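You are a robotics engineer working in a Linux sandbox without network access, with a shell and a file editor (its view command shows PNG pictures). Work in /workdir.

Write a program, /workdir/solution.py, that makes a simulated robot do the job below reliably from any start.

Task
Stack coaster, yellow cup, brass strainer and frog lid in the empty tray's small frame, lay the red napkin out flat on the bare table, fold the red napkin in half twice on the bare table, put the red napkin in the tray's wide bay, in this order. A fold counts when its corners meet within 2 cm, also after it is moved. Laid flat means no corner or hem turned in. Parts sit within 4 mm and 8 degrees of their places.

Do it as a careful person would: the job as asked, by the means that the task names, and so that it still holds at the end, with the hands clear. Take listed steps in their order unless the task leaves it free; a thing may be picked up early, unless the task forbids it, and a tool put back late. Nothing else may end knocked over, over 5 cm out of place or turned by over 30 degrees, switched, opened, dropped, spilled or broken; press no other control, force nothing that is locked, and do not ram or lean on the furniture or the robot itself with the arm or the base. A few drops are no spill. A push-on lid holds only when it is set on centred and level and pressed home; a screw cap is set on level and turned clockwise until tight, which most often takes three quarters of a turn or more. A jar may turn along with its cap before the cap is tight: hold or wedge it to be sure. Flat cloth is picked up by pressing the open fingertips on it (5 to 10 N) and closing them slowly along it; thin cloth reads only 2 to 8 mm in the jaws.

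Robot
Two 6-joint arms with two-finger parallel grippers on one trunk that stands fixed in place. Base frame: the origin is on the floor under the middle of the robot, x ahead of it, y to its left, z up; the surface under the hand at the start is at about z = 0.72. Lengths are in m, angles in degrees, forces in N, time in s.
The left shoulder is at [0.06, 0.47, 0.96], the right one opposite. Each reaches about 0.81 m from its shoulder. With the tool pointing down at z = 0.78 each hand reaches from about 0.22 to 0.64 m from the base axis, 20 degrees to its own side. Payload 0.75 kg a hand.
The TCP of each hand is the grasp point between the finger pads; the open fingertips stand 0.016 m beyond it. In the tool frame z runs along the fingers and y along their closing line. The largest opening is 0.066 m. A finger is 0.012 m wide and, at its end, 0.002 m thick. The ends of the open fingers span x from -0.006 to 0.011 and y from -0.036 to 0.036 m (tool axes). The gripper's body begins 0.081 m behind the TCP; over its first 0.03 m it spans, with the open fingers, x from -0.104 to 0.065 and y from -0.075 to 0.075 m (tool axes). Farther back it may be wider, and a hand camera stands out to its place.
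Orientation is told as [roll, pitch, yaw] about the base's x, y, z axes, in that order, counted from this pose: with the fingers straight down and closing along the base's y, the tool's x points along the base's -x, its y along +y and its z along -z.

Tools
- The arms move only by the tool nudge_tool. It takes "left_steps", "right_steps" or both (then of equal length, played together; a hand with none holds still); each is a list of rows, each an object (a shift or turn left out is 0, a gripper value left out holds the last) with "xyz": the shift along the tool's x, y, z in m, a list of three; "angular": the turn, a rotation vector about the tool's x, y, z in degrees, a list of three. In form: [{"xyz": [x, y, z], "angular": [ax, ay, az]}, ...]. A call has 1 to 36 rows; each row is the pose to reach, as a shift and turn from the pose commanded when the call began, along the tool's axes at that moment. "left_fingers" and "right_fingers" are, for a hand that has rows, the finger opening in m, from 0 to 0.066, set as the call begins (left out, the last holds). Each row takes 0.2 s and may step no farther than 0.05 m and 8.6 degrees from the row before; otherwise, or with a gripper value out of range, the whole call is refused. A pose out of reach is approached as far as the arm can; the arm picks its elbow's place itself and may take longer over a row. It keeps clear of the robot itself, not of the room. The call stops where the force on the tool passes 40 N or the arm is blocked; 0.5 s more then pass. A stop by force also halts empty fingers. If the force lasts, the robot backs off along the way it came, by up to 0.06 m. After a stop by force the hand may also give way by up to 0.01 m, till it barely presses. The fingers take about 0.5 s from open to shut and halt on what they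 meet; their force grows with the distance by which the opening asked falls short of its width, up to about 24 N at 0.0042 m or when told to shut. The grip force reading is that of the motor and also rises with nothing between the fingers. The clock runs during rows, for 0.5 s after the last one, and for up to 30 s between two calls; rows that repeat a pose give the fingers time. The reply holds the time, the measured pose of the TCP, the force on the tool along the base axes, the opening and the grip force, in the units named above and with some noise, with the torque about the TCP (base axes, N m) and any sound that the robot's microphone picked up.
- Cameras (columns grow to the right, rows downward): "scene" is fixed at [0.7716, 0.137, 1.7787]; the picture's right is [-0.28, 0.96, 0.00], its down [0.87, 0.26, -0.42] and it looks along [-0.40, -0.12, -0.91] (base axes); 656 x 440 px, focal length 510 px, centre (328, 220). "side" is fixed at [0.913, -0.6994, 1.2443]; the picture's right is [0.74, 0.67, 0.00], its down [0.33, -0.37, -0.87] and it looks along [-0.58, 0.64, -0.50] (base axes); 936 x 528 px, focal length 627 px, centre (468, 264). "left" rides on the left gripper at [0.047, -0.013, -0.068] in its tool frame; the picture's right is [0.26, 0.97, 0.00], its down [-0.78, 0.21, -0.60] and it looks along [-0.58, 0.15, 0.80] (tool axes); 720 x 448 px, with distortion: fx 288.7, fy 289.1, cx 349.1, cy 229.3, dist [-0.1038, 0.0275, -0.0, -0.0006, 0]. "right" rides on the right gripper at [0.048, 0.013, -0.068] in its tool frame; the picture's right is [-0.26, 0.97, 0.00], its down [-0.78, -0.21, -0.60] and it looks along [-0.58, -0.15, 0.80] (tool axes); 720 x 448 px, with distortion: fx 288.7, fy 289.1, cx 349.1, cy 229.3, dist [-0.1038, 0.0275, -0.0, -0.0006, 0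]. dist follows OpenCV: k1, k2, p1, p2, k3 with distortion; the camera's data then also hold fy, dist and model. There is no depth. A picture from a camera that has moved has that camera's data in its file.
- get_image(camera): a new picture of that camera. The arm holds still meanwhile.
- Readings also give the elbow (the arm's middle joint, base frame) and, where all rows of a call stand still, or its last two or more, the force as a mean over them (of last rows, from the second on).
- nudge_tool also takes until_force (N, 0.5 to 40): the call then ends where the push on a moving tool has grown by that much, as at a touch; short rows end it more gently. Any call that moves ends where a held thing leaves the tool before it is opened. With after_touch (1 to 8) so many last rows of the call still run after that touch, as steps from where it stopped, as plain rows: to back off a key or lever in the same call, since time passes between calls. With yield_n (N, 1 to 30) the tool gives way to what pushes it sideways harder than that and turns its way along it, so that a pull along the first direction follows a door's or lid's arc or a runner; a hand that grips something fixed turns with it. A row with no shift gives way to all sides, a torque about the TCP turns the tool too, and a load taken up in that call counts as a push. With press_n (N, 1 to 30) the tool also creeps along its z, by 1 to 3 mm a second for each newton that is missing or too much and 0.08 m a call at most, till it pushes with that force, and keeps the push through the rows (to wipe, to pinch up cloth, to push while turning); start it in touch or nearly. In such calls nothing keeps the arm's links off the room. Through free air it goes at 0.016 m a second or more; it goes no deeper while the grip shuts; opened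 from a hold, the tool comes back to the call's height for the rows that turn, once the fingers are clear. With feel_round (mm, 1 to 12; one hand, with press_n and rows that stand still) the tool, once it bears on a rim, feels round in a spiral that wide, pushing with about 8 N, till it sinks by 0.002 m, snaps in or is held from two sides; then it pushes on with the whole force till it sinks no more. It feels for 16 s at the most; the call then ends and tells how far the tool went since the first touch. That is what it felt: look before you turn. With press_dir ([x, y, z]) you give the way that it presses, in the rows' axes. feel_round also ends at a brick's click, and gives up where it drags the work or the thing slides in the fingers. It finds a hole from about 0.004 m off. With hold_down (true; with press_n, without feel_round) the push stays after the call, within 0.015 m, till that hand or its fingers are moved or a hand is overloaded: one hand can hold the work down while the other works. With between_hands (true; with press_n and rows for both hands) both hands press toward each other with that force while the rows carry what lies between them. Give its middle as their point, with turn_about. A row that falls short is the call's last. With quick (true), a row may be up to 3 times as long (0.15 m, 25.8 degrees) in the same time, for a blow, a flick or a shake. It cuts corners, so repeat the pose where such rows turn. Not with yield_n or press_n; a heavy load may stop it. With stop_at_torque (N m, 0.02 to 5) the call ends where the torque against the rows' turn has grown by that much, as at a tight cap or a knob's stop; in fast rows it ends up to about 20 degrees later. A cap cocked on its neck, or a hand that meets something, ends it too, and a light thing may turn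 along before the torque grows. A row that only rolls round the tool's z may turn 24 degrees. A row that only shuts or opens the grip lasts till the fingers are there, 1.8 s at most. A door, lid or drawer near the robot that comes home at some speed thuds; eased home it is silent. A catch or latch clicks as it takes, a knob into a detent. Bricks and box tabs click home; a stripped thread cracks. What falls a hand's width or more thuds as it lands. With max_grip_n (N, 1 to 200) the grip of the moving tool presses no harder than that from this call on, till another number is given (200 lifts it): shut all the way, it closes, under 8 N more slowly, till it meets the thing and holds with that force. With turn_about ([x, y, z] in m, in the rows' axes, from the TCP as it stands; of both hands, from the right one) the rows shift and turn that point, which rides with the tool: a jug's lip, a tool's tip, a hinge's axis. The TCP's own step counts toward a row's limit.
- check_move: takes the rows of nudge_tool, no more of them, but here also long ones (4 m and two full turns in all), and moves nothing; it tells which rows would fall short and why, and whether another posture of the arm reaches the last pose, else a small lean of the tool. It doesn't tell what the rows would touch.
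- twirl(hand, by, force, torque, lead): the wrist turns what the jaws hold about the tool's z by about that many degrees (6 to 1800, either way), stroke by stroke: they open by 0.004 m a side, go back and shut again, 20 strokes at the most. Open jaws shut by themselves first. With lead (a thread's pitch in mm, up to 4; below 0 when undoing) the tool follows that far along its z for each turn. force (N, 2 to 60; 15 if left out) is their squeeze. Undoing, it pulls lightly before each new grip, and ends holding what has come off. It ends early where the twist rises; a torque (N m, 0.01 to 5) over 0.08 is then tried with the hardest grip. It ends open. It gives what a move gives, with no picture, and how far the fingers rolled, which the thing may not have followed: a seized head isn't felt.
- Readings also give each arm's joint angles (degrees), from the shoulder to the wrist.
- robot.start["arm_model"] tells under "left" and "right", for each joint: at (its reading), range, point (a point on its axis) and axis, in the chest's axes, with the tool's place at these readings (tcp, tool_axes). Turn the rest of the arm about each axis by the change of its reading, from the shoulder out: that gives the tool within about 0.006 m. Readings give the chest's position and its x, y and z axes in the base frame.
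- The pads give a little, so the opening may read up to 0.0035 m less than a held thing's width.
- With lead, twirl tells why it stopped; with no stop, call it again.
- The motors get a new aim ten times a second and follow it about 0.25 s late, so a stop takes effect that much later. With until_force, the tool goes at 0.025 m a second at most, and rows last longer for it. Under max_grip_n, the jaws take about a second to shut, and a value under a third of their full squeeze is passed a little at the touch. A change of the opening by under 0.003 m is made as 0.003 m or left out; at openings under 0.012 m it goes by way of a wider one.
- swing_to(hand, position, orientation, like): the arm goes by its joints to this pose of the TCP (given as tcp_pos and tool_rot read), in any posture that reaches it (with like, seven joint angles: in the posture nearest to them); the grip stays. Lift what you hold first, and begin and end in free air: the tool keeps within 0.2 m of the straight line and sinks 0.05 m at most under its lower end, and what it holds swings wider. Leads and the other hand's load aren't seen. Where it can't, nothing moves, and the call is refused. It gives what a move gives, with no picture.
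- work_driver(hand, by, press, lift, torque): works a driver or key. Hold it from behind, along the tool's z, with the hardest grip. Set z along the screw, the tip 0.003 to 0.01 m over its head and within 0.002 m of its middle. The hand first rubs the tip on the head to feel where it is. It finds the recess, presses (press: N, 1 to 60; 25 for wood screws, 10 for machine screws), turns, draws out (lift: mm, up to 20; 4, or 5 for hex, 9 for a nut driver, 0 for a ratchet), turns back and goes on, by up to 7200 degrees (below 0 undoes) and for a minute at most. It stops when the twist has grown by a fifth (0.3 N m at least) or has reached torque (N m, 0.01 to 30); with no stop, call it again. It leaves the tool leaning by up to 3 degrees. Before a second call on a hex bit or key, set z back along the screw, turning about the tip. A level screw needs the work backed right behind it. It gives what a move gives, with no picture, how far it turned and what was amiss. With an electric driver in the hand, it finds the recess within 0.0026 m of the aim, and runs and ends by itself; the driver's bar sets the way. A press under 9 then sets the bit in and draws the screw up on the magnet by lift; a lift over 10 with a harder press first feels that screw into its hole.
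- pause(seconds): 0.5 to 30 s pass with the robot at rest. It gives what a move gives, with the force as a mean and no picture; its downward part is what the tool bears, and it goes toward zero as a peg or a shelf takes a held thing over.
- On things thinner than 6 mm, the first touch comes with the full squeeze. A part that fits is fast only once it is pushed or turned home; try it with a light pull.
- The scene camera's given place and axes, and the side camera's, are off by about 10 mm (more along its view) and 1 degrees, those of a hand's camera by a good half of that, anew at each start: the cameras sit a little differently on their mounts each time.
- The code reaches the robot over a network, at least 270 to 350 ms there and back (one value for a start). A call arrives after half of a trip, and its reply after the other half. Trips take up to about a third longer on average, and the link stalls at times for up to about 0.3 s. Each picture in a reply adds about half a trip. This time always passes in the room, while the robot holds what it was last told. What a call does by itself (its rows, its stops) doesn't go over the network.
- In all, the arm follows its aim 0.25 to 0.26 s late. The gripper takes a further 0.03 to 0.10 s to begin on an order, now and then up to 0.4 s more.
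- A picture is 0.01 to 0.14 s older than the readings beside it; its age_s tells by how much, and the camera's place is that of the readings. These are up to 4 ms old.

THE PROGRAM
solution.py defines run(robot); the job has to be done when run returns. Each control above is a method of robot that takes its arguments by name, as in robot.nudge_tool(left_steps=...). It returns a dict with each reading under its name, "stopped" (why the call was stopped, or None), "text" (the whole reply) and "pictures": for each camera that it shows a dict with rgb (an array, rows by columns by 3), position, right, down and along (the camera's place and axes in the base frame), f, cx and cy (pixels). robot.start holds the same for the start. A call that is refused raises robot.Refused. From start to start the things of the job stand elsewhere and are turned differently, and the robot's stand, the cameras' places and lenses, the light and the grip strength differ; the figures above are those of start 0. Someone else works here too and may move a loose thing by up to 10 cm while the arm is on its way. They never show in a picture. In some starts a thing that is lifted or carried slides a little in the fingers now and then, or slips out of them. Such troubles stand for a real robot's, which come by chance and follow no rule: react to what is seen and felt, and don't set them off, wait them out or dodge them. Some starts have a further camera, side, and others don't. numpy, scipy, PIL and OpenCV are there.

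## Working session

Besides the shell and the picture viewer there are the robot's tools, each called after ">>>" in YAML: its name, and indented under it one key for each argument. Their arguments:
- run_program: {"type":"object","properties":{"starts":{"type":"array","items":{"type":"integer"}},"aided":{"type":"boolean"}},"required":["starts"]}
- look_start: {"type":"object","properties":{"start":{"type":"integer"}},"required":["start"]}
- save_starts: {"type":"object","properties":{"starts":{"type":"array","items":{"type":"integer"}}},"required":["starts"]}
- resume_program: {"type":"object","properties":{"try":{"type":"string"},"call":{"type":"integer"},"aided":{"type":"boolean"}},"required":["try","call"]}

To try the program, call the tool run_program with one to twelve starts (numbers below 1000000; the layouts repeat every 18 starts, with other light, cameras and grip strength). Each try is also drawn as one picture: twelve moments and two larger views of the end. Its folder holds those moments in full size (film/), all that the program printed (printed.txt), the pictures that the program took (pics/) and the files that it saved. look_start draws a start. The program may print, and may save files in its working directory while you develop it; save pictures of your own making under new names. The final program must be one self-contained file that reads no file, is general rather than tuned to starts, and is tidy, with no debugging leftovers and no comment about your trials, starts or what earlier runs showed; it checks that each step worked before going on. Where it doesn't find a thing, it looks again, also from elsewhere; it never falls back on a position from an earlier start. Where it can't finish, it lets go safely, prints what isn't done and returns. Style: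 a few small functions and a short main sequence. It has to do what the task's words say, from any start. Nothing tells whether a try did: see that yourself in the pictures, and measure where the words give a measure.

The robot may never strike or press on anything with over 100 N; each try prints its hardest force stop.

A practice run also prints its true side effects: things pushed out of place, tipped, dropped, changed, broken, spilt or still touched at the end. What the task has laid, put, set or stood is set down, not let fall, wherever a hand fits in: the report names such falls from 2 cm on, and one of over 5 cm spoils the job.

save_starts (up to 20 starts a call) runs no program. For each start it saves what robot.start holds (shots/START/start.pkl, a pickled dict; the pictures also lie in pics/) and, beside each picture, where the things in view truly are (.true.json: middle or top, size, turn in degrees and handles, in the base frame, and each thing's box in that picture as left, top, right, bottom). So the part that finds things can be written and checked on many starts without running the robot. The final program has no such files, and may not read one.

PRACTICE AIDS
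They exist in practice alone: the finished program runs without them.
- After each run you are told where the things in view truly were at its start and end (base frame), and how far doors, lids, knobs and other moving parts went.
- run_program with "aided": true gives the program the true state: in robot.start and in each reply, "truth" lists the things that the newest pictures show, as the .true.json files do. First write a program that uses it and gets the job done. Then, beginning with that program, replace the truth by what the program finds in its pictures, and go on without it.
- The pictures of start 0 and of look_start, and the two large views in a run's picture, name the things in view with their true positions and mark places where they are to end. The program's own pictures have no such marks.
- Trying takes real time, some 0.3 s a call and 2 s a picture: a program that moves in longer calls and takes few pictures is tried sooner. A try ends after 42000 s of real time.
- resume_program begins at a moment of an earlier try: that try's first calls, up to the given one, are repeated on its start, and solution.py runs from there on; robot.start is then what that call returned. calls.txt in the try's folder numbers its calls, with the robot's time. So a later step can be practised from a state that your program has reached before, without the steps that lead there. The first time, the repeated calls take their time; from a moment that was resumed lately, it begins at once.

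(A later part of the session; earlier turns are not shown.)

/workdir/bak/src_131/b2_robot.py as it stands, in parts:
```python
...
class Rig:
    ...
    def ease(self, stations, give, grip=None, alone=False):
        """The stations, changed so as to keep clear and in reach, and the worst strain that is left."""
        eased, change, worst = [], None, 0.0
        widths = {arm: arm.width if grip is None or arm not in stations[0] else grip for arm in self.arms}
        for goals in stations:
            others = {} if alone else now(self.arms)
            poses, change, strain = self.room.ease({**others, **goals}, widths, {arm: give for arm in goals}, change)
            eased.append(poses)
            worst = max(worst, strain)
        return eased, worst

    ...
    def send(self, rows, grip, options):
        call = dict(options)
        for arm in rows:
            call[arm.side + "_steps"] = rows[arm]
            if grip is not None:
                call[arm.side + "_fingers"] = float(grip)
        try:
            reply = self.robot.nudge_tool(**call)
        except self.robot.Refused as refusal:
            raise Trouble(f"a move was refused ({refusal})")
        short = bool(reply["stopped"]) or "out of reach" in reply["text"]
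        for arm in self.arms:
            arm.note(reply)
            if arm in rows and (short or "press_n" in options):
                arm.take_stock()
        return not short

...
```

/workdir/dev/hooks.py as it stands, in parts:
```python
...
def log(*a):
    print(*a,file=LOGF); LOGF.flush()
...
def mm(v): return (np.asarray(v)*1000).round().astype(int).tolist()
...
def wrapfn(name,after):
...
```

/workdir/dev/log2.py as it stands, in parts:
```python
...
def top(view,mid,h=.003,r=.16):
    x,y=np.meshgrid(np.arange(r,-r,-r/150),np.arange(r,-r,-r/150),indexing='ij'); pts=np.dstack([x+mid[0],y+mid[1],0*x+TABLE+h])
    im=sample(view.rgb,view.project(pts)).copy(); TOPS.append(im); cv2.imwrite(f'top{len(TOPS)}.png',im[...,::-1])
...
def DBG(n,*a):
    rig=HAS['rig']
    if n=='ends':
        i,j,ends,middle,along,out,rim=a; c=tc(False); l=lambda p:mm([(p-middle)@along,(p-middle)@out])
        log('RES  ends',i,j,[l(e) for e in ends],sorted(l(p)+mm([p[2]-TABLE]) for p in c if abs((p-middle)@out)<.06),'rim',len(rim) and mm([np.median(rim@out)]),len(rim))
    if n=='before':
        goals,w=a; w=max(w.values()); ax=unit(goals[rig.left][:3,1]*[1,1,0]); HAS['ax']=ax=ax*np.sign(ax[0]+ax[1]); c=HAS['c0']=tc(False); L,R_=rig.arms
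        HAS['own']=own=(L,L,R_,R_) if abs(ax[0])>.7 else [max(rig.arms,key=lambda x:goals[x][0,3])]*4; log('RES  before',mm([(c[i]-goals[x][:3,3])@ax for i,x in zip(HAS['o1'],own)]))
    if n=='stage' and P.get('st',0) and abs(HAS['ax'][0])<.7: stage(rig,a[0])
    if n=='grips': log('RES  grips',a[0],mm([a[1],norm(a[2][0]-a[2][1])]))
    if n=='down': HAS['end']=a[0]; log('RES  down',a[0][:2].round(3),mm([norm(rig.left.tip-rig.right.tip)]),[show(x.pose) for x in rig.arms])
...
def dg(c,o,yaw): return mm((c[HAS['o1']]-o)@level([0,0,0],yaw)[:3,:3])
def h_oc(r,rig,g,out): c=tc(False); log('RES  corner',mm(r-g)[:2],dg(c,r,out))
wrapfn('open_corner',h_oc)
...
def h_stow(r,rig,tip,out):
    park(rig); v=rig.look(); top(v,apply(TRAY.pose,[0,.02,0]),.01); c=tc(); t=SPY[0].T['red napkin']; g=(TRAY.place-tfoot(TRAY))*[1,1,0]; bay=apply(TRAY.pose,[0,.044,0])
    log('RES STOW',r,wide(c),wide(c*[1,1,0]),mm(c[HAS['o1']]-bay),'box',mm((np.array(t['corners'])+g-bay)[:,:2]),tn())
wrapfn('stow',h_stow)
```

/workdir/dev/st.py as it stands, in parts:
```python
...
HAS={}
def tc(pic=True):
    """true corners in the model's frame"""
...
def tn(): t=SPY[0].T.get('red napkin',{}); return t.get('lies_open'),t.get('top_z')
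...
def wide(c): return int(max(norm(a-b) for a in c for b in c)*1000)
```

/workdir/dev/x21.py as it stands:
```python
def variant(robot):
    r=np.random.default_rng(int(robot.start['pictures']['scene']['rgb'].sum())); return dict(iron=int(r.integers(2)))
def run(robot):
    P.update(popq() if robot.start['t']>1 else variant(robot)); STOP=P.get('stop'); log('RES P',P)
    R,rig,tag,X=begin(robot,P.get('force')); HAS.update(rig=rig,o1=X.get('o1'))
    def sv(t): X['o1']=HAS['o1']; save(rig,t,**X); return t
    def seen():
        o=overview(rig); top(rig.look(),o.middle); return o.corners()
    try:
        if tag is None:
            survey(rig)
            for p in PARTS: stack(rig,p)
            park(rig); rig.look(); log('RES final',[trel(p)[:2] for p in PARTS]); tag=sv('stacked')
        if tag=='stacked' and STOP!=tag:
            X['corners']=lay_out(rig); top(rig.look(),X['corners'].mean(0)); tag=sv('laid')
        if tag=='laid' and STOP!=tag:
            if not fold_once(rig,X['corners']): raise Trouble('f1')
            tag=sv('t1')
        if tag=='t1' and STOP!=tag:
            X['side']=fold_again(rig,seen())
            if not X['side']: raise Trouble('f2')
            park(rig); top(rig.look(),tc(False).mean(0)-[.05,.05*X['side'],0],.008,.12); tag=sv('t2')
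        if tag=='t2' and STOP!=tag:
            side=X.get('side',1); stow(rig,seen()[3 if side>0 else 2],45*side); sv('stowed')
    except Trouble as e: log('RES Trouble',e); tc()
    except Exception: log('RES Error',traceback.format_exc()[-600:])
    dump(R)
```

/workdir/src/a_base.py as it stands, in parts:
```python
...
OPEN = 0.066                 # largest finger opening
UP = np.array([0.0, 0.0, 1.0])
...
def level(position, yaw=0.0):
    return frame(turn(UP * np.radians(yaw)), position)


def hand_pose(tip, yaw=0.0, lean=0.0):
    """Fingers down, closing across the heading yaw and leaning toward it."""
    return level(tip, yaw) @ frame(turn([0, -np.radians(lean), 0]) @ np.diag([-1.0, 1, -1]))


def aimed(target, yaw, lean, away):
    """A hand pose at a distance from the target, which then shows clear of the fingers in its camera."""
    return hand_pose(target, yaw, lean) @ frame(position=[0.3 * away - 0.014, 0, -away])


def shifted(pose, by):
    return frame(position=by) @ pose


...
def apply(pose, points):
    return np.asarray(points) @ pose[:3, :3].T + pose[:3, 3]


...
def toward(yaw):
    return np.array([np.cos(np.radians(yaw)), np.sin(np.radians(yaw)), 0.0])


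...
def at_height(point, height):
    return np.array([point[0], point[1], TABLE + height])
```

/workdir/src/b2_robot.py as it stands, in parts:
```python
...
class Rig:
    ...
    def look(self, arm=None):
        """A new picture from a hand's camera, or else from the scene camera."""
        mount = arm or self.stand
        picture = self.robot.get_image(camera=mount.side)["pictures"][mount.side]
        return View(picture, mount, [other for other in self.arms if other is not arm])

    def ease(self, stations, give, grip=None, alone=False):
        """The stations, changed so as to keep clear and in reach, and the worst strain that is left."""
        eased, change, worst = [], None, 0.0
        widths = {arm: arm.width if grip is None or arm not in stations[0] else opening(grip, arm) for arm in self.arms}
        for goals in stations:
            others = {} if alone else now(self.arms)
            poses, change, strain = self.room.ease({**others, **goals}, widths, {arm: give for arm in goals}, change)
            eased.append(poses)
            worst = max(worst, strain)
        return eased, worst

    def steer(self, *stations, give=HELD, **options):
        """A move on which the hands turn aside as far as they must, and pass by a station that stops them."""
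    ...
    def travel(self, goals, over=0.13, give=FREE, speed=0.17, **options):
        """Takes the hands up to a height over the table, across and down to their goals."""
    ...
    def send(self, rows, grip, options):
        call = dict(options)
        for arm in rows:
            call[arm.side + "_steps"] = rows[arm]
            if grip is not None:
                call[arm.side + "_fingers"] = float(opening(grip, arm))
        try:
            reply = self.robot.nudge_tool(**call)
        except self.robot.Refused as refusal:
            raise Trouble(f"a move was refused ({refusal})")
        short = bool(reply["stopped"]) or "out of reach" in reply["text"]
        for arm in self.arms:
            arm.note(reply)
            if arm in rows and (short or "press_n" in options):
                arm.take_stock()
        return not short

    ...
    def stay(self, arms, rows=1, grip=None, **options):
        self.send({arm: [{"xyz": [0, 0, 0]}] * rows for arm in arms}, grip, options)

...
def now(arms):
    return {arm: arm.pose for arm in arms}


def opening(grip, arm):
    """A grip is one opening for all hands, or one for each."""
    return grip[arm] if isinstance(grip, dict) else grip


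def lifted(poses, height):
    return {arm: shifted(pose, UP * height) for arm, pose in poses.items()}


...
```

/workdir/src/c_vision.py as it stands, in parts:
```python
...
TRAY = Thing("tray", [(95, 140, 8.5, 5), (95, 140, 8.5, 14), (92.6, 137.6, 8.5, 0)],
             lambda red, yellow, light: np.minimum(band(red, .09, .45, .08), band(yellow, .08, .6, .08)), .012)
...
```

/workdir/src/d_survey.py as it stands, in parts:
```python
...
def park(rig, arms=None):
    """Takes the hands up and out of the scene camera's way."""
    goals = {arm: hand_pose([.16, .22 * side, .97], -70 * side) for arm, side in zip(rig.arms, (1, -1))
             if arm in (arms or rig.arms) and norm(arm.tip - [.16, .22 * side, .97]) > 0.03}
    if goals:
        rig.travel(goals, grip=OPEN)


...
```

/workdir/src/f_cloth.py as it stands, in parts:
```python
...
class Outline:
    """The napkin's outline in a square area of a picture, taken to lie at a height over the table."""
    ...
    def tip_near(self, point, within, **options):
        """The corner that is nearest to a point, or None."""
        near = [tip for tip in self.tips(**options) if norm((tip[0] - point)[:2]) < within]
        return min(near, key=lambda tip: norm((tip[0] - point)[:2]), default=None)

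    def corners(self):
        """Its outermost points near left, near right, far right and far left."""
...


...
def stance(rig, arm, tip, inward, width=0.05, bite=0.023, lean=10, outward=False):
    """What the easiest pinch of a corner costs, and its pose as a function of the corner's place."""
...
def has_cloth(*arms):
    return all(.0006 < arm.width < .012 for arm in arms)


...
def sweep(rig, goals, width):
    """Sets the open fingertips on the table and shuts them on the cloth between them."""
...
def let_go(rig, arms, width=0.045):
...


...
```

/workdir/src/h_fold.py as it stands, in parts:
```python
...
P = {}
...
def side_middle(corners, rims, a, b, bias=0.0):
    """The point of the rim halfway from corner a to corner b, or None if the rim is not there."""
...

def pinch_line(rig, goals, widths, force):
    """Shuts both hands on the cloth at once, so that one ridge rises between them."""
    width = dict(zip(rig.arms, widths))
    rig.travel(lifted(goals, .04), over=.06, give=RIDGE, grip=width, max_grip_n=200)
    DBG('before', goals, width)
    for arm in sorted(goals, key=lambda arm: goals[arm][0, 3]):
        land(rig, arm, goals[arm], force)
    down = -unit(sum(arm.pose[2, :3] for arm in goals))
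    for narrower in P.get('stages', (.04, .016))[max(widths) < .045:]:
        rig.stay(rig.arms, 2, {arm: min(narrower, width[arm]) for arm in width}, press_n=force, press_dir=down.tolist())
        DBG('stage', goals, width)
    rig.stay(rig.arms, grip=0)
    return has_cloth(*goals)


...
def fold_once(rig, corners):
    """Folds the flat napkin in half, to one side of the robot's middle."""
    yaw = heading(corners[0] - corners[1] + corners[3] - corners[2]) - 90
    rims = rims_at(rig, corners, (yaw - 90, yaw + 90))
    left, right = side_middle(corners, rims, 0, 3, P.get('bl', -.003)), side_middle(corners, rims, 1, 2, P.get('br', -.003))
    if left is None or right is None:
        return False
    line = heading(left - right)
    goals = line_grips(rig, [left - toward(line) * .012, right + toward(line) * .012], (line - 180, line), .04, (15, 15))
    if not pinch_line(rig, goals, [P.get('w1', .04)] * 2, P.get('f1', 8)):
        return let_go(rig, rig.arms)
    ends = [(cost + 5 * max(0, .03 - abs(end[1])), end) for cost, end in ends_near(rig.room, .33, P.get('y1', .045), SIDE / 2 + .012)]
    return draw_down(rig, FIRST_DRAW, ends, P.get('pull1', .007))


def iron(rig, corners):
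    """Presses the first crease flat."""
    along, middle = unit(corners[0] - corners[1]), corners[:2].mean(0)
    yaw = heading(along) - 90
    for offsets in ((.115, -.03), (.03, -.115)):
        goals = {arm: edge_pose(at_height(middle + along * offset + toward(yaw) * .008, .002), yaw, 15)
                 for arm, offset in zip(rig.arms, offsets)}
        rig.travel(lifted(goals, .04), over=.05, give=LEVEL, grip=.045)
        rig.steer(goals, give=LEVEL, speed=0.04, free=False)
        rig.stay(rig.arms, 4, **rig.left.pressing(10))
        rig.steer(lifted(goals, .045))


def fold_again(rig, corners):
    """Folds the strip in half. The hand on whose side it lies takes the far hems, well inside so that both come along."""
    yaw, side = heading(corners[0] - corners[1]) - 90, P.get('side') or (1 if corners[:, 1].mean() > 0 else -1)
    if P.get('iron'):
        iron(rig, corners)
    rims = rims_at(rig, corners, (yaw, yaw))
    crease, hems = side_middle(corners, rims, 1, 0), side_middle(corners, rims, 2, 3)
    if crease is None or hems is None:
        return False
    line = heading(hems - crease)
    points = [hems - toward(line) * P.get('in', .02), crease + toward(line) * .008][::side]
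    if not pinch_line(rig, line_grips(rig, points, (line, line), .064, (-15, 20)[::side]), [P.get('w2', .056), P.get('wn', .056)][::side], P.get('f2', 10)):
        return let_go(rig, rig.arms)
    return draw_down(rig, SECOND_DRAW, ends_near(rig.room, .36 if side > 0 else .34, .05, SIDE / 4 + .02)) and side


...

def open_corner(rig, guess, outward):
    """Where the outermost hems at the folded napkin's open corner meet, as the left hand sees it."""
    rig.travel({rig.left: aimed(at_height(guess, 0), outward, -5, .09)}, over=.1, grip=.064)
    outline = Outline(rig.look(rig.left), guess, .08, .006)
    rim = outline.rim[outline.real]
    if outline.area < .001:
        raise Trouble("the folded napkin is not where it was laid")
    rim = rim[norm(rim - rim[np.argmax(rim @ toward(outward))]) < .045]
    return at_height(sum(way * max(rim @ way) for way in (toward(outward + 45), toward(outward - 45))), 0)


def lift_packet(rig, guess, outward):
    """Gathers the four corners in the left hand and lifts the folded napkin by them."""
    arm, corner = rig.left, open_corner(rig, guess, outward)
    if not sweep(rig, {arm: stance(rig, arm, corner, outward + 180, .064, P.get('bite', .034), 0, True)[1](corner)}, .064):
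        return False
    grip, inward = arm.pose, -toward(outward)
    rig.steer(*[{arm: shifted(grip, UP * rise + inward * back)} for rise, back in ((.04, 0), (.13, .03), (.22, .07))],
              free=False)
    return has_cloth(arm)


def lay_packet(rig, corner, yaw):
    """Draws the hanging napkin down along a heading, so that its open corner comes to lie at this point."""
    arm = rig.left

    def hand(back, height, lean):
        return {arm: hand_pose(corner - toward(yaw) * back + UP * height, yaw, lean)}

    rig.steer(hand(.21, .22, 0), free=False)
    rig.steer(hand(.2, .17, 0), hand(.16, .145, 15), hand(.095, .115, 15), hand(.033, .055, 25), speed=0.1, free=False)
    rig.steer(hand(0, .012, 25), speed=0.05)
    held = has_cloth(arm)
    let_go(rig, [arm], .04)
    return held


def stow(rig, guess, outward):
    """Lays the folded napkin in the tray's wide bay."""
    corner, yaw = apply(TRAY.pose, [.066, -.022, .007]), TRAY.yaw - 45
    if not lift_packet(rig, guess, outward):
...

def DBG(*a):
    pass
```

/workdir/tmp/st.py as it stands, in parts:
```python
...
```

```bash
cd /workdir && cp -r src bak/src_159 && python3 - <<'E'
s=open('src/h_fold.py').read()
s=s.replace("""    for narrower in P.get('stages', (.04, .016))[max(widths) < .045:]:
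        rig.stay(rig.arms, 2, {arm: min(narrower, width[arm]) for arm in width}, press_n=force, press_dir=down.tolist())
        DBG('stage', goals, width)
""","""    for narrower in np.arange(width - .012, .015, -.0119):
        rig.stay(rig.arms, 2, narrower, press_n=force, press_dir=down.tolist())
        DBG('stage', goals, width)
""")
s=s.replace("""def pinch_line(rig, goals, widths, force):""","def pinch_line(rig, goals, width, force):").replace("""    width = dict(zip(rig.arms, widths))
""","")
s=s.replace("[P.get('w1', .04)] * 2, P.get('f1', 8)",".04, 8").replace("[P.get('w2', .056), P.get('wn', .056)][::side], P.get('f2', 10)",".056, 10")
a=s.index("def iron("); b=s.index("def fold_again(")
s=s[:a]+s[b:]
s=s.replace("""    if P.get('iron'):
        iron(rig, corners)
""","")
s=s.replace("side_middle(corners, rims, 1, 0), side_middle(corners, rims, 2, 3)","side_middle(corners, rims, 1, 0, P.get('bn', 0)), side_middle(corners, rims, 2, 3, P.get('bf', 0))")
a=s.index("def open_corner("); b=s.index("def DBG(")
s=s[:a]+'''def open_corner(rig, guess, outward):
    """The folded napkin's open corner, as far out as its outermost tip and midway between its layers. Or None."""
    rig.travel({rig.left: aimed(at_height(guess, 0), outward, -5, .09)}, over=.1, grip=OPEN)
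    outline = Outline(rig.look(rig.left), guess, .08, .004)
    if not outline.tip_near(guess, .04, span=40):
        return None
    rim = outline.rim[outline.real]
    far = max(rim @ toward(outward))
    rim = rim[rim @ toward(outward) > far - .04]
    meet = sum(way * max(rim @ way) for way in (toward(outward + 45), toward(outward - 45)))
    return at_height(meet + toward(outward) * (far - meet @ toward(outward)), 0)


def gather(rig, guess, outward):
    """Takes all four corners in the left hand, which brings them into line."""
    arm, corner = rig.left, open_corner(rig, guess, outward)
    return corner is not None and sweep(
        rig, {arm: stance(rig, arm, corner, outward + 180, OPEN, P.get('bite', .024), 0, True)[1](corner)}, OPEN)


def lift_packet(rig, outward):
    """Lifts the folded napkin by its gathered corners."""
    grip = rig.left.pose
    rig.steer(*[{rig.left: shifted(grip, UP * rise - toward(outward) * back)}
                for rise, back in ((.04, 0), (.13, .03), (.22, .07))], free=False)
    return has_cloth(rig.left)


def lay_packet(rig, corner, yaw):
    """Draws the hanging napkin down along a heading, so that its open corner comes to lie at this point."""
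    arm = rig.left

    def hand(back, height, lean):
        return {arm: hand_pose(corner - toward(yaw) * back + UP * height, yaw, lean)}

    rig.steer(hand(.21, .22, 0), free=False)
    rig.steer(hand(.2, .17, 0), hand(.16, .145, 15), hand(.095, .115, 15), hand(.033, .055, 25), speed=0.1, free=False)
    rig.steer(hand(0, .012, 25), speed=0.05)
    held = has_cloth(arm)
    let_go(rig, [arm], .04)
    return held


def square_up(rig, guess, outward):
    """Brings the folded napkin's corners together on the table."""
    arm = rig.left
    if not gather(rig, guess, outward):
        return let_go(rig, [arm])
    grip, ahead = arm.pose, toward(outward)
    if P.get('mode') == 'hang':
        return lift_packet(rig, outward) and lay_packet(rig, at_height(grip[:3, 3], 0), outward)
    rig.steer(*[{arm: shifted(grip, UP * rise + ahead * far)} for rise, far in ((.015, 0), (.015, .03), (.006, .035))], speed=0.05)
    let_go(rig, [arm], .04)
    return True


def stow(rig, guess, outward):
    """Lays the folded napkin in the tray's wide bay."""
    corner, yaw = apply(TRAY.pose, [.066, -.022, .007]), TRAY.yaw - 45
    if not (gather(rig, guess, outward) and lift_packet(rig, outward)):
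        return let_go(rig, [rig.left])
    rig.steer(lifted(now([rig.left]), .09), {rig.left: hand_pose(corner - toward(yaw) * .12 + UP * .31, yaw, 15)}, free=False)
    return lay_packet(rig, corner, yaw)


'''+s[b:]
open('src/h_fold.py','w').write(s)
s=open('src/b2_robot.py').read()
s=s.replace("""arm.width if grip is None or arm not in stations[0] else opening(grip, arm) for""","arm.width if grip is None or arm not in stations[0] else grip for").replace("float(opening(grip, arm))","float(grip)")
a=s.index("def opening("); b=s.index("def lifted(")
s=s[:a]+s[b:]
open('src/b2_robot.py','w').write(s)
s=open('dev/log2.py').read()
s=s.replace("goals,w=a; w=max(w.values()); ","goals,w=a; ")
s=s.replace("def h_oc(r,rig,g,out): c=tc(False); log('RES  corner',mm(r-g)[:2],dg(c,r,out))","def h_oc(r,rig,g,out): c=tc(False); log('RES  corner',r is not None and (mm(r-g)[:2],dg(c,r,out)))")
s+='''
def dfz(c,out,side):
    q=((c[HAS['o1']]-at_height(c.mean(0),0))@level([0,0,0],out)[:3,:3]).T
    return f"3D {wide(c)} xy {wide(c*[1,1,0])} diag {mm(q[0])} fan {mm(q[1]*side)} z {mm(q[2])}"
def h_sq(r,rig,g,out): log('RES SQ',r,dfz(tc(),out,np.sign(out)))
wrapfn('square_up',h_sq)
'''
s=s.replace("log('RES STOW',r,wide(c),wide(c*[1,1,0]),mm(c[HAS['o1']]-bay),'box',mm((np.array(t['corners'])+g-bay)[:,:2]),tn())","b=(np.array(t['corners'])+g-bay)[:,:2]; log('RES STOW',r,dfz(c,-45,np.sign(out)),'at',mm(c.mean(0)-bay)[:2],'box',mm(b.min(0)),mm(b.max(0)),tn())")
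open('dev/log2.py','w').write(s)
s=open('dev/x21.py').read()
s=s.replace("return dict(iron=int(r.integers(2)))","side=int(r.choice([1,-1])); b=int(r.integers(2)); return dict(y1=.045*side,mode=str(r.choice(['drag','hang'])),bite=float(r.choice([.021,.026])),bf=-.004*b,bn=.002*b,**{'in':float(r.choice([.02,.026]))})")
s=s.replace("""            side=X.get('side',1); stow(rig,seen()[3 if side>0 else 2],45*side); sv('stowed')""","""            side=X.get('side',1); square_up(rig,seen()[3 if side>0 else 2],45*side); tag=sv('sq')
        if tag=='sq' and STOP!=tag:
            side=X.get('side',1); stow(rig,seen()[3 if side>0 else 2],45*side); sv('stowed')""")
s=s.replace("""park(rig); top(rig.look(),tc(False).mean(0)-[.05,.05*X['side'],0],.008,.12); tag=sv('t2')""","tag=sv('t2')")
open('dev/x21.py','w').write(s)
E
python3 -c "
import numpy as np
print(np.arange(.04-.012,.015,-.0119),np.arange(.056-.012,.015,-.0119))"
./build.sh dev/st.py dev/log2.py dev/x21.py; cat tmp/dry2.py | head -60
```

```text
[0.028  0.0161] [0.044  0.0321 0.0202]
1812 solution.py
import sys; sys.path.insert(0,'tmp')
from dry import *
import lib
G=[]
def DBG(n,*a):
    if n=='grips': G.append(f"{a[0]}{a[1]*1000:.0f}")
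    if n=='down': ends.append(a[0]); G.append(' '.join(show(x.pose) for x in r.arms))
    if n=='over': r.reset()
def show(P):
    z=P[:3,2]; return f"hd{wrap(heading(P[:3,1])-90):.0f} t{np.degrees(np.arccos(min(1,-z[2]))):.0f}>{heading(z):.0f}"

lib.DBG=DBG
class FO:
    def __init__(s,view,mid,half,h=0): s.rim=s.pts(mid); s.real=np.ones(len(s.rim),bool); s.area=.01
lib.Outline=FO
def rect(C):
    t=np.linspace(0,1,250)[:,None]; return np.vstack([a+(b-a)*t for a,b in zip(C,np.roll(C,1,0))])
ends=[]; lib.P.update(eval(os.environ.get('P','{}')))
for n in map(int,sys.argv[1:] or (0,2,3,5,6,9,10,12,16,17)):
    r=Dry(n); o=[]
    def step(name,f,*a):
        G.clear()
        try: v=f(r,*a); o.append(name+' '+r.stat()+' '+''.join(G)); return v
        except Trouble as e: o.append(name+' !!'+str(e)[:12]+r.stat()+''.join(G)); raise
    try:
        for p in PARTS: p.put(seat(p))
        mark(r.room,*PARTS); park(r); r.reset(); site=lay_site(r.room); C=site+np.array([[-.012,.134,0],[-.012,-.134,0],[.256,-.134,0],[.256,.134,0]])
        FO.pts=lambda s,m:rect(C); step('f1',fold_once,C); park(r); r.reset(); o.append(str(ends[-1][:2].round(3)))
        C=ends[-1]+np.array([[-.012,.135,0],[-.012,-.135,0],[.122,-.135,0],[.122,.135,0]])
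        side=step('f2',fold_again,C); park(r); r.reset(); o.append(str(ends[-1][:2].round(3)))
        C=ends[-1]+np.array([[-.012,.07,0],[-.012,-.07,0],[.122,-.07,0],[.122,.07,0]])
        step('stow',stow,C[3 if side>0 else 2],45*side)
    except Trouble as e: pass
    print(n,' | '.join(o))
```

>>> run_program:
  starts: [54,55,56,57,58,59,60,61,62,63,64,65]
  aided: true

```text
start 54: the program ran to its end; ended at 577 s after 293 calls; force stops 0; side effects: none; picture: runs/160_start54/film.png
truly, at the start (base frame, m): wooden coaster middle [0.597, 0.286, 0.728], turned 164.0 degrees; yellow guest cup middle [0.587, 0.156, 0.745], turned 103.0 degrees; brass strainer middle [0.428, 0.124, 0.736], turned 94.0 degrees; frog lid middle [0.366, 0.035, 0.737], turned -45.0 degrees; red napkin middle [0.399, -0.296, 0.738], its own corners [[0.318, -0.227, 0.749], [0.323, -0.365, 0.748], [0.481, -0.365, 0.725], [0.466, -0.215, 0.73]], 31% lying open; bare table top [0.493, 0.04, 0.72], turned -90.0 degrees; tray's wide bay top [0.385, 0.364, 0.726], turned -90.0 degrees; guest tray middle [0.385, 0.32, 0.728], turned -90.0 degrees; bamboo dish middle [0.402, -0.296, 0.731], turned -86.0 degrees; spare wooden slat middle [0.691, 0.385, 0.886], turned -90.0 degrees; white tea cup middle [0.702, 0.458, 0.872], turned 145.0 degrees
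truly, at the end (base frame, m): wooden coaster middle [0.384, 0.227, 0.734], turned -90.0 degrees; yellow guest cup middle [0.384, 0.226, 0.765], turned 67.0 degrees; brass strainer middle [0.385, 0.227, 0.784], turned 101.0 degrees; frog lid middle [0.386, 0.226, 0.811], turned -2.0 degrees; red napkin middle [0.359, 0.397, 0.739], its own corners [[0.452, 0.278, 0.733], [0.349, 0.379, 0.737], [0.285, 0.378, 0.721], [0.447, 0.303, 0.743]], 29% lying open; bare table top [0.493, 0.04, 0.72], turned -90.0 degrees; tray's wide bay top [0.385, 0.364, 0.726], turned -90.0 degrees; guest tray middle [0.385, 0.32, 0.728], turned -90.0 degrees; bamboo dish middle [0.402, -0.296, 0.731], turned -86.0 degrees

start 55: the program ran to its end; ended at 574 s after 296 calls; force stops 0; side effects: none; picture: runs/160_start55/film.png
truly, at the start (base frame, m): wooden coaster middle [0.575, 0.3, 0.728], turned -81.0 degrees; yellow guest cup middle [0.564, 0.192, 0.745], turned -87.0 degrees; brass strainer middle [0.48, 0.098, 0.736], turned -136.0 degrees; frog lid middle [0.374, 0.106, 0.737], turned -177.0 degrees; red napkin middle [0.407, -0.265, 0.738], its own corners [[0.317, -0.209, 0.749], [0.343, -0.345, 0.748], [0.499, -0.321, 0.725], [0.462, -0.175, 0.73]], 31% lying open; bare table top [0.493, 0.04, 0.72], turned -90.0 degrees; tray's wide bay top [0.385, 0.364, 0.726], turned -90.0 degrees; guest tray middle [0.385, 0.32, 0.728], turned -90.0 degrees; bamboo dish middle [0.41, -0.265, 0.731], turned -77.0 degrees; spare wooden slat middle [0.692, 0.385, 0.886], turned -90.0 degrees; white tea cup middle [0.702, 0.458, 0.872], turned 145.0 degrees
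truly, at the end (base frame, m): wooden coaster middle [0.386, 0.225, 0.734], turned 90.0 degrees; yellow guest cup middle [0.387, 0.225, 0.765], turned -98.0 degrees; brass strainer middle [0.386, 0.225, 0.784], turned -132.0 degrees; frog lid middle [0.386, 0.225, 0.811], turned -143.0 degrees; red napkin middle [0.396, 0.355, 0.738], its own corners [[0.457, 0.291, 0.731], [0.452, 0.297, 0.736], [0.449, 0.287, 0.731], [0.454, 0.291, 0.754]], 21% lying open; bare table top [0.493, 0.04, 0.72], turned -90.0 degrees; tray's wide bay top [0.385, 0.364, 0.726], turned -90.0 degrees; guest tray middle [0.385, 0.32, 0.728], turned -90.0 degrees; bamboo dish middle [0.41, -0.265, 0.731], turned -77.0 degrees

start 56: the program ran to its end; ended at 451 s after 227 calls; force stops 0; side effects: none; picture: runs/160_start56/film.png
truly, at the start (base frame, m): wooden coaster middle [0.743, 0.305, 0.728], turned 52.0 degrees; yellow guest cup middle [0.667, 0.168, 0.745], turned 4.0 degrees; brass strainer middle [0.491, 0.064, 0.736], turned -88.0 degrees; frog lid middle [0.484, 0.175, 0.737], turned -159.0 degrees; red napkin middle [0.527, -0.272, 0.738], its own corners [[0.443, -0.208, 0.749], [0.455, -0.345, 0.748], [0.613, -0.337, 0.725], [0.591, -0.188, 0.73]], 31% lying open; bare table top [0.593, 0.09, 0.72], turned -90.0 degrees; tray's wide bay top [0.485, 0.414, 0.726], turned -90.0 degrees; bamboo dish middle [0.53, -0.273, 0.731], turned -83.0 degrees; guest tray middle [0.485, 0.37, 0.728], turned -90.0 degrees
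truly, at the end (base frame, m): wooden coaster middle [0.486, 0.276, 0.734], turned 90.0 degrees; yellow guest cup middle [0.487, 0.276, 0.765], turned -13.0 degrees; brass strainer middle [0.487, 0.275, 0.784], turned -68.0 degrees; frog lid middle [0.487, 0.274, 0.811], turned -156.0 degrees; red napkin middle [0.489, -0.005, 0.728], its own corners [[0.59, 0.1, 0.724], [0.343, 0.014, 0.721], [0.437, -0.175, 0.721], [0.605, 0.027, 0.721]], 59% lying open; bare table top [0.593, 0.09, 0.72], turned -90.0 degrees; tray's wide bay top [0.485, 0.414, 0.726], turned -90.0 degrees; bamboo dish middle [0.53, -0.273, 0.731], turned -83.0 degrees; guest tray middle [0.485, 0.37, 0.728], turned -90.0 degrees; moss-glazed tasting cup middle [0.899, 0.019, 0.754], turned 150.0 degrees; wooden tea tray middle [0.915, 0.065, 0.73], turned -91.0 degrees; white-rimmed tasting cup middle [0.895, 0.203, 0.754], turned -160.0 degrees; pitted tasting cup middle [0.927, 0.108, 0.756], turned 175.0 degrees; black tasting cup middle [0.924, -0.08, 0.756], turned 125.0 degrees
truly, parts that move: tea scale tare button slides from 0 (shut) to 2 (open) mm: -0 at the start, -0 to -0 on the way, -0 at the end

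start 57: the program ran to its end; ended at 745 s after 394 calls; force stops 1, the hardest at 40 N; side effects: none; picture: runs/160_start57/film.png
truly, at the start (base frame, m): wooden coaster middle [0.629, 0.334, 0.728], turned -34.0 degrees; yellow guest cup middle [0.627, 0.224, 0.745], turned -83.0 degrees; brass strainer middle [0.566, 0.04, 0.736], turned 46.0 degrees; frog lid middle [0.452, 0.105, 0.737], turned -124.0 degrees; red napkin middle [0.468, -0.21, 0.738], its own corners [[0.384, -0.147, 0.749], [0.396, -0.284, 0.748], [0.555, -0.275, 0.725], [0.531, -0.126, 0.73]], 31% lying open; bare table top [0.543, 0.09, 0.72], turned -90.0 degrees; tray's wide bay top [0.435, 0.414, 0.726], turned -90.0 degrees; guest tray middle [0.435, 0.37, 0.728], turned -90.0 degrees; bamboo dish middle [0.471, -0.211, 0.731], turned -82.0 degrees; spare wooden slat middle [0.742, 0.435, 0.886], turned -90.0 degrees; white tea cup middle [0.752, 0.508, 0.872], turned 145.0 degrees
truly, at the end (base frame, m): wooden coaster middle [0.435, 0.276, 0.734], turned 90.0 degrees; yellow guest cup middle [0.435, 0.276, 0.765], turned -118.0 degrees; brass strainer middle [0.436, 0.277, 0.784], turned 98.0 degrees; frog lid middle [0.437, 0.276, 0.811], turned -63.0 degrees; red napkin middle [0.431, 0.425, 0.739], its own corners [[0.488, 0.331, 0.74], [0.492, 0.342, 0.736], [0.507, 0.338, 0.73], [0.422, 0.511, 0.721]], 27% lying open; bare table top [0.543, 0.09, 0.72], turned -90.0 degrees; tray's wide bay top [0.434, 0.414, 0.726], turned -90.0 degrees; guest tray middle [0.434, 0.37, 0.728], turned -90.0 degrees; bamboo dish middle [0.471, -0.211, 0.731], turned -82.0 degrees

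start 58: the program ran to its end; ended at 535 s after 298 calls; force stops 1, the hardest at 40 N; side effects: guest napkin is still touched; picture: runs/160_start58/film.png
truly, at the start (base frame, m): wooden coaster middle [0.579, 0.25, 0.728], turned 118.0 degrees; yellow guest cup middle [0.596, 0.135, 0.745], turned -98.0 degrees; brass strainer middle [0.511, 0.093, 0.736], turned 33.0 degrees; frog lid middle [0.367, -0.012, 0.737], turned 26.0 degrees; red napkin middle [0.424, -0.329, 0.738], its own corners [[0.364, -0.242, 0.749], [0.333, -0.376, 0.748], [0.486, -0.417, 0.725], [0.511, -0.268, 0.73]], 31% lying open; bare table top [0.493, 0.04, 0.72], turned -90.0 degrees; tray's wide bay top [0.385, 0.364, 0.726], turned -90.0 degrees; bamboo dish middle [0.427, -0.33, 0.731], turned -101.0 degrees; wood-grain tea cup middle [0.711, 0.613, 0.87], turned 170.0 degrees; koi mug middle [0.752, 0.574, 0.896], turned 145.0 degrees
truly, at the end (base frame, m): wooden coaster middle [0.386, 0.226, 0.734], turned 90.0 degrees; yellow guest cup middle [0.385, 0.226, 0.765], turned -132.0 degrees; brass strainer middle [0.385, 0.225, 0.784], turned 33.0 degrees; frog lid middle [0.385, 0.223, 0.811], turned 85.0 degrees; red napkin middle [0.387, -0.049, 0.808], its own corners [[0.455, -0.031, 0.744], [0.431, -0.066, 0.733], [0.454, -0.063, 0.734], [0.459, -0.032, 0.762]], 11% lying open; bare table top [0.493, 0.04, 0.72], turned -90.0 degrees; tray's wide bay top [0.385, 0.364, 0.726], turned -90.0 degrees; bamboo dish middle [0.427, -0.33, 0.731], turned -101.0 degrees; moss-glazed tasting cup middle [0.799, -0.031, 0.754], turned 150.0 degrees; guest tray middle [0.385, 0.32, 0.728], turned -90.0 degrees; wooden tea tray middle [0.815, 0.015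, 0.73], turned -91.0 degrees; black tasting cup middle [0.824, -0.13, 0.756], turned 125.0 degrees; pitted tasting cup middle [0.827, 0.057, 0.756], turned 175.0 degrees; white-rimmed tasting cup middle [0.795, 0.153, 0.754], turned -160.0 degrees; tea serving jug middle [0.813, -0.269, 0.764], turned -130.0 degrees

start 59: the program ran to its end; ended at 601 s after 320 calls; force stops 0; side effects: none; picture: runs/160_start59/film.png
truly, at the start (base frame, m): wooden coaster middle [0.535, 0.364, 0.728], turned 7.0 degrees; yellow guest cup middle [0.655, 0.22, 0.745], turned 102.0 degrees; brass strainer middle [0.438, 0.171, 0.736], turned 28.0 degrees; frog lid middle [0.332, 0.219, 0.737], turned -62.0 degrees; red napkin middle [0.416, -0.261, 0.738], its own corners [[0.35, -0.178, 0.749], [0.328, -0.314, 0.748], [0.483, -0.345, 0.725], [0.498, -0.195, 0.73]], 31% lying open; bare table top [0.493, 0.14, 0.72], turned -90.0 degrees; tray's wide bay top [0.385, 0.464, 0.726], turned -90.0 degrees; guest tray middle [0.385, 0.42, 0.728], turned -90.0 degrees; bamboo dish middle [0.419, -0.262, 0.731], turned -97.0 degrees; spare wooden slat middle [0.691, 0.485, 0.886], turned -90.0 degrees; white tea cup middle [0.702, 0.558, 0.872], turned 145.0 degrees
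truly, at the end (base frame, m): wooden coaster middle [0.383, 0.323, 0.734], turned 90.0 degrees; yellow guest cup middle [0.384, 0.323, 0.765], turned 44.0 degrees; brass strainer middle [0.385, 0.321, 0.784], turned 38.0 degrees; frog lid middle [0.384, 0.321, 0.811], turned -35.0 degrees; red napkin middle [0.391, 0.448, 0.734], its own corners [[0.455, 0.382, 0.744], [0.448, 0.383, 0.734], [0.456, 0.383, 0.745], [0.451, 0.384, 0.73]], 24% lying open; bare table top [0.493, 0.14, 0.72], turned -90.0 degrees; tray's wide bay top [0.385, 0.462, 0.726], turned -90.0 degrees; bamboo dish middle [0.419, -0.262, 0.731], turned -97.0 degrees; guest tray middle [0.385, 0.418, 0.728], turned -90.0 degrees
truly, parts that move: tea scale tare button slides from 0 (shut) to 2 (open) mm: -0 at the start, -0 to -0 on the way, -0 at the end

start 60: the program ran to its end; ended at 531 s after 280 calls; force stops 0; side effects: guest napkin is still touched; picture: runs/160_start60/film.png
truly, at the start (base frame, m): wooden coaster middle [0.521, 0.301, 0.728], turned -104.0 degrees; yellow guest cup middle [0.517, 0.064, 0.745], turned 151.0 degrees; brass strainer middle [0.365, 0.107, 0.736], turned -150.0 degrees; frog lid middle [0.296, 0.016, 0.737], turned 139.0 degrees; red napkin middle [0.418, -0.284, 0.738], its own corners [[0.331, -0.224, 0.749], [0.35, -0.361, 0.748], [0.507, -0.345, 0.725], [0.477, -0.197, 0.73]], 31% lying open; bare table top [0.443, 0.04, 0.72], turned -90.0 degrees; tray's wide bay top [0.335, 0.364, 0.726], turned -90.0 degrees; bamboo dish middle [0.421, -0.285, 0.731], turned -80.0 degrees; guest tray middle [0.335, 0.32, 0.728], turned -90.0 degrees; spare wooden slat middle [0.641, 0.385, 0.886], turned -90.0 degrees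; box lid middle [0.57, -0.53, 0.806], turned -85.0 degrees; gift box middle [0.57, -0.53, 0.768], turned -85.0 degrees; tea serving jug middle [0.763, -0.269, 0.764], turned -130.0 degrees; white tea cup middle [0.652, 0.458, 0.872], turned 145.0 degrees; black tasting cup middle [0.774, -0.13, 0.756], turned 125.0 degrees; white-rimmed tasting cup middle [0.745, 0.153, 0.754], turned -160.0 degrees
truly, at the end (base frame, m): wooden coaster middle [0.337, 0.224, 0.734], turned -90.0 degrees; yellow guest cup middle [0.336, 0.224, 0.765], turned 120.0 degrees; brass strainer middle [0.337, 0.223, 0.784], turned -143.0 degrees; frog lid middle [0.336, 0.222, 0.811], turned -159.0 degrees; red napkin middle [0.387, -0.019, 0.812], its own corners [[0.447, 0.003, 0.734], [0.438, -0.021, 0.739], [0.449, -0.037, 0.742], [0.441, 0.002, 0.75]], 11% lying open; bare table top [0.443, 0.04, 0.72], turned -90.0 degrees; tray's wide bay top [0.335, 0.363, 0.726], turned -90.0 degrees; bamboo dish middle [0.421, -0.285, 0.731], turned -80.0 degrees; moss-glazed tasting cup middle [0.749, -0.031, 0.754], turned 150.0 degrees; wooden tea tray middle [0.765, 0.015, 0.73], turned -91.0 degrees; pitted tasting cup middle [0.777, 0.058, 0.756], turned 175.0 degrees; black tasting cup middle [0.774, -0.13, 0.756], turned 125.0 degrees; white-rimmed tasting cup middle [0.745, 0.153, 0.754], turned -160.0 degrees; guest tray middle [0.335, 0.319, 0.728], turned -90.0 degrees; tea serving jug middle [0.763, -0.269, 0.764], turned -130.0 degrees; tea scale tare button middle [0.874, -0.005, 0.739], slid to -0.0 (shut 0.0, open 0.002)
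truly, parts that move: tea scale tare button slides from 0 (shut) to 2 (open) mm: -0 at the start, -0 to -0 on the way, -0 at the end

start 61: the program ran to its end; ended at 720 s after 375 calls; force stops 1, the hardest at 40 N; side effects: none; picture: runs/160_start61/film.png
truly, at the start (base frame, m): wooden coaster middle [0.594, 0.277, 0.728], turned -64.0 degrees; yellow guest cup middle [0.617, 0.148, 0.745], turned 167.0 degrees; brass strainer middle [0.501, 0.061, 0.736], turned 85.0 degrees; frog lid middle [0.324, 0.02, 0.737], turned 76.0 degrees; red napkin middle [0.499, -0.266, 0.738], its own corners [[0.482, -0.162, 0.749], [0.396, -0.269, 0.748], [0.516, -0.373, 0.725], [0.603, -0.25, 0.73]], 31% lying open; bare table top [0.493, 0.04, 0.72], turned -90.0 degrees; tray's wide bay top [0.385, 0.364, 0.726], turned -90.0 degrees; bamboo dish middle [0.5, -0.269, 0.731], turned -127.0 degrees; wood-grain tea cup middle [0.711, 0.613, 0.87], turned 170.0 degrees
truly, at the end (base frame, m): wooden coaster middle [0.385, 0.226, 0.734], turned -90.0 degrees; yellow guest cup middle [0.385, 0.226, 0.765], turned 134.0 degrees; brass strainer middle [0.386, 0.225, 0.784], turned 95.0 degrees; frog lid middle [0.386, 0.224, 0.811], turned 125.0 degrees; red napkin middle [0.335, 0.394, 0.739], its own corners [[0.321, 0.327, 0.727], [0.35, 0.449, 0.733], [0.443, 0.284, 0.728], [0.36, 0.536, 0.721]], 36% lying open; bare table top [0.493, 0.04, 0.72], turned -90.0 degrees; tray's wide bay top [0.385, 0.364, 0.726], turned -90.0 degrees; guest tray middle [0.385, 0.32, 0.728], turned -90.0 degrees; bamboo dish middle [0.5, -0.269, 0.731], turned -127.0 degrees
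truly, parts that move: tea scale tare button slides from 0 (shut) to 2 (open) mm: -0 at the start, -0 to -0 on the way, -0 at the end

start 62: the program ran to its end; ended at 691 s after 348 calls; force stops 0; side effects: none; picture: runs/160_start62/film.png
truly, at the start (base frame, m): wooden coaster middle [0.657, 0.248, 0.728], turned 128.0 degrees; yellow guest cup middle [0.572, 0.064, 0.745], turned -68.0 degrees; brass strainer middle [0.431, 0.086, 0.736], turned 15.0 degrees; frog lid middle [0.372, -0.037, 0.737], turned 28.0 degrees; red napkin middle [0.461, -0.353, 0.738], its own corners [[0.388, -0.277, 0.749], [0.378, -0.414, 0.748], [0.536, -0.43, 0.725], [0.537, -0.28, 0.73]], 31% lying open; bare table top [0.493, 0.04, 0.72], turned -90.0 degrees; tray's wide bay top [0.385, 0.364, 0.726], turned -90.0 degrees; guest tray middle [0.385, 0.32, 0.728], turned -90.0 degrees; bamboo dish middle [0.464, -0.354, 0.731], turned -92.0 degrees; spare wooden slat middle [0.691, 0.385, 0.886], turned -90.0 degrees; white tea cup middle [0.702, 0.458, 0.872], turned 145.0 degrees
truly, at the end (base frame, m): wooden coaster middle [0.384, 0.226, 0.734], turned -89.0 degrees; yellow guest cup middle [0.384, 0.225, 0.765], turned -106.0 degrees; brass strainer middle [0.385, 0.225, 0.784], turned 21.0 degrees; frog lid middle [0.385, 0.224, 0.811], turned 79.0 degrees; red napkin middle [0.326, 0.395, 0.738], its own corners [[0.269, 0.315, 0.73], [0.327, 0.496, 0.73], [0.454, 0.283, 0.738], [0.344, 0.479, 0.721]], 35% lying open; bare table top [0.493, 0.04, 0.72], turned -90.0 degrees; tray's wide bay top [0.385, 0.364, 0.726], turned -90.0 degrees; guest tray middle [0.385, 0.32, 0.728], turned -90.0 degrees; bamboo dish middle [0.464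, -0.354, 0.731], turned -92.0 degrees
truly, parts that move: tea scale tare button slides from 0 (shut) to 2 (open) mm: -0 at the start, -0 to -0 on the way, -0 at the end

start 63: the program ran to its end; ended at 633 s after 348 calls; force stops 0; side effects: guest napkin is still touched; picture: runs/160_start63/film.png
truly, at the start (base frame, m): wooden coaster middle [0.688, 0.188, 0.728], turned -2.0 degrees; yellow guest cup middle [0.61, -0.067, 0.745], turned -25.0 degrees; brass strainer middle [0.486, -0.085, 0.736], turned -78.0 degrees; frog lid middle [0.357, -0.051, 0.737], turned 148.0 degrees; red napkin middle [0.455, -0.385, 0.738], its own corners [[0.391, -0.301, 0.749], [0.366, -0.436, 0.748], [0.521, -0.471, 0.725], [0.539, -0.322, 0.73]], 32% lying open; bare table top [0.493, -0.06, 0.72], turned -90.0 degrees; tray's wide bay top [0.385, 0.264, 0.726], turned -90.0 degrees; bamboo dish middle [0.458, -0.387, 0.731], turned -98.0 degrees; guest tray middle [0.385, 0.22, 0.728], turned -90.0 degrees
truly, at the end (base frame, m): wooden coaster middle [0.384, 0.124, 0.734], turned 90.0 degrees; yellow guest cup middle [0.384, 0.124, 0.765], turned 8.0 degrees; brass strainer middle [0.386, 0.126, 0.784], turned -35.0 degrees; frog lid middle [0.387, 0.125, 0.811], turned 136.0 degrees; red napkin middle [0.389, -0.071, 0.805], its own corners [[0.449, -0.057, 0.729], [0.44, -0.076, 0.733], [0.469, -0.068, 0.747], [0.45, -0.038, 0.756]], 8% lying open; bare table top [0.493, -0.06, 0.72], turned -90.0 degrees; tray's wide bay top [0.385, 0.264, 0.726], turned -90.0 degrees; guest tray middle [0.385, 0.22, 0.728], turned -90.0 degrees; bamboo dish middle [0.458, -0.387, 0.731], turned -98.0 degrees; moss-glazed tasting cup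 middle [0.799, -0.131, 0.754], turned 150.0 degrees; white-rimmed tasting cup middle [0.795, 0.053, 0.754], turned -160.0 degrees; wooden tea tray middle [0.815, -0.085, 0.73], turned -91.0 degrees; pitted tasting cup middle [0.827, -0.043, 0.756], turned 175.0 degrees; spare wooden slat middle [0.692, 0.285, 0.886], turned -90.0 degrees; black tasting cup middle [0.824, -0.23, 0.756], turned 125.0 degrees

start 64: the program ran to its end; ended at 261 s after 148 calls; force stops 0; side effects: none; picture: runs/160_start64/film.png
truly, at the start (base frame, m): wooden coaster middle [0.609, 0.16, 0.728], turned -112.0 degrees; yellow guest cup middle [0.548, 0.054, 0.745], turned -56.0 degrees; brass strainer middle [0.45, -0.07, 0.736], turned -137.0 degrees; frog lid middle [0.358, -0.062, 0.737], turned 112.0 degrees; red napkin middle [0.439, -0.402, 0.738], its own corners [[0.39, -0.308, 0.749], [0.342, -0.437, 0.748], [0.489, -0.497, 0.725], [0.532, -0.353, 0.73]], 31% lying open; bare table top [0.493, -0.06, 0.72], turned -90.0 degrees; tray's wide bay top [0.385, 0.264, 0.726], turned -90.0 degrees; bamboo dish middle [0.441, -0.403, 0.731], turned -108.0 degrees; guest tray middle [0.385, 0.22, 0.728], turned -90.0 degrees; box lid middle [0.62, -0.63, 0.806], turned -85.0 degrees
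truly, at the end (base frame, m): wooden coaster middle [0.393, 0.118, 0.734], turned -89.0 degrees; yellow guest cup middle [0.394, 0.118, 0.765], turned -93.0 degrees; brass strainer middle [0.394, 0.116, 0.784], turned -165.0 degrees; frog lid middle [0.358, -0.062, 0.737], turned 112.0 degrees; red napkin middle [0.439, -0.402, 0.738], its own corners [[0.39, -0.308, 0.749], [0.342, -0.437, 0.748], [0.489, -0.497, 0.725], [0.532, -0.353, 0.73]], 31% lying open; bare table top [0.493, -0.06, 0.72], turned -90.0 degrees; tray's wide bay top [0.39, 0.258, 0.726], turned -89.0 degrees; guest tray middle [0.39, 0.214, 0.728], turned -89.0 degrees; bamboo dish middle [0.441, -0.403, 0.731], turned -108.0 degrees

start 65: the program ran to its end; ended at 558 s after 293 calls; force stops 0; side effects: cloth dish was pushed out of place; gift box was pushed out of place; gift box lid was pushed out of place; picture: runs/160_start65/film.png
truly, at the start (base frame, m): wooden coaster middle [0.56, 0.356, 0.728], turned -164.0 degrees; yellow guest cup middle [0.623, 0.191, 0.745], turned 65.0 degrees; brass strainer middle [0.452, 0.204, 0.736], turned 111.0 degrees; frog lid middle [0.376, 0.208, 0.737], turned -87.0 degrees; red napkin middle [0.473, -0.171, 0.738], its own corners [[0.427, -0.076, 0.749], [0.376, -0.204, 0.748], [0.52, -0.268, 0.725], [0.568, -0.125, 0.73]], 31% lying open; bare table top [0.493, 0.14, 0.72], turned -90.0 degrees; tray's wide bay top [0.385, 0.464, 0.726], turned -90.0 degrees; spare wooden slat middle [0.691, 0.485, 0.886], turned -90.0 degrees; bamboo dish middle [0.475, -0.173, 0.731], turned -110.0 degrees; guest tray middle [0.385, 0.42, 0.728], turned -90.0 degrees; white tea cup middle [0.702, 0.558, 0.872], turned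 145.0 degrees; purple-banded tea cup middle [0.665, 0.635, 0.876], turned 171.0 degrees; wide white-rimmed tea cup middle [0.76, 0.582, 0.838], turned -176.0 degrees; two-frog rock figurine middle [0.781, 0.523, 0.823], turned -90.0 degrees; frog tomato figurine middle [0.775, 0.596, 0.873], turned -143.0 degrees; rose-glazed tea cup middle [0.73, 0.636, 0.837], turned -135.0 degrees
truly, at the end (base frame, m): wooden coaster middle [0.383, 0.324, 0.734], turned -90.0 degrees; yellow guest cup middle [0.383, 0.323, 0.765], turned 28.0 degrees; brass strainer middle [0.384, 0.323, 0.784], turned 112.0 degrees; frog lid middle [0.384, 0.323, 0.811], turned -74.0 degrees; red napkin middle [0.508, -0.27, 0.735], its own corners [[0.673, -0.192, 0.723], [0.416, -0.187, 0.721], [0.379, -0.335, 0.727], [0.576, -0.422, 0.721]], 68% lying open; bare table top [0.493, 0.14, 0.72], turned -90.0 degrees; tray's wide bay top [0.384, 0.461, 0.726], turned -90.0 degrees; box lid middle [0.616, -0.55, 0.806], turned -90.0 degrees; bamboo dish middle [0.444, -0.296, 0.731], turned -158.0 degrees; slop bowl middle [0.83, -0.35, 0.755], turned -90.0 degrees; tea serving jug middle [0.813, -0.169, 0.764], turned -130.0 degrees; guest tray middle [0.384, 0.417, 0.728], turned -90.0 degrees
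truly, parts that move: tea scale tare button slides from 0 (shut) to 2 (open) mm: -0 at the start, -0 to -0 on the way, -0 at the end
```

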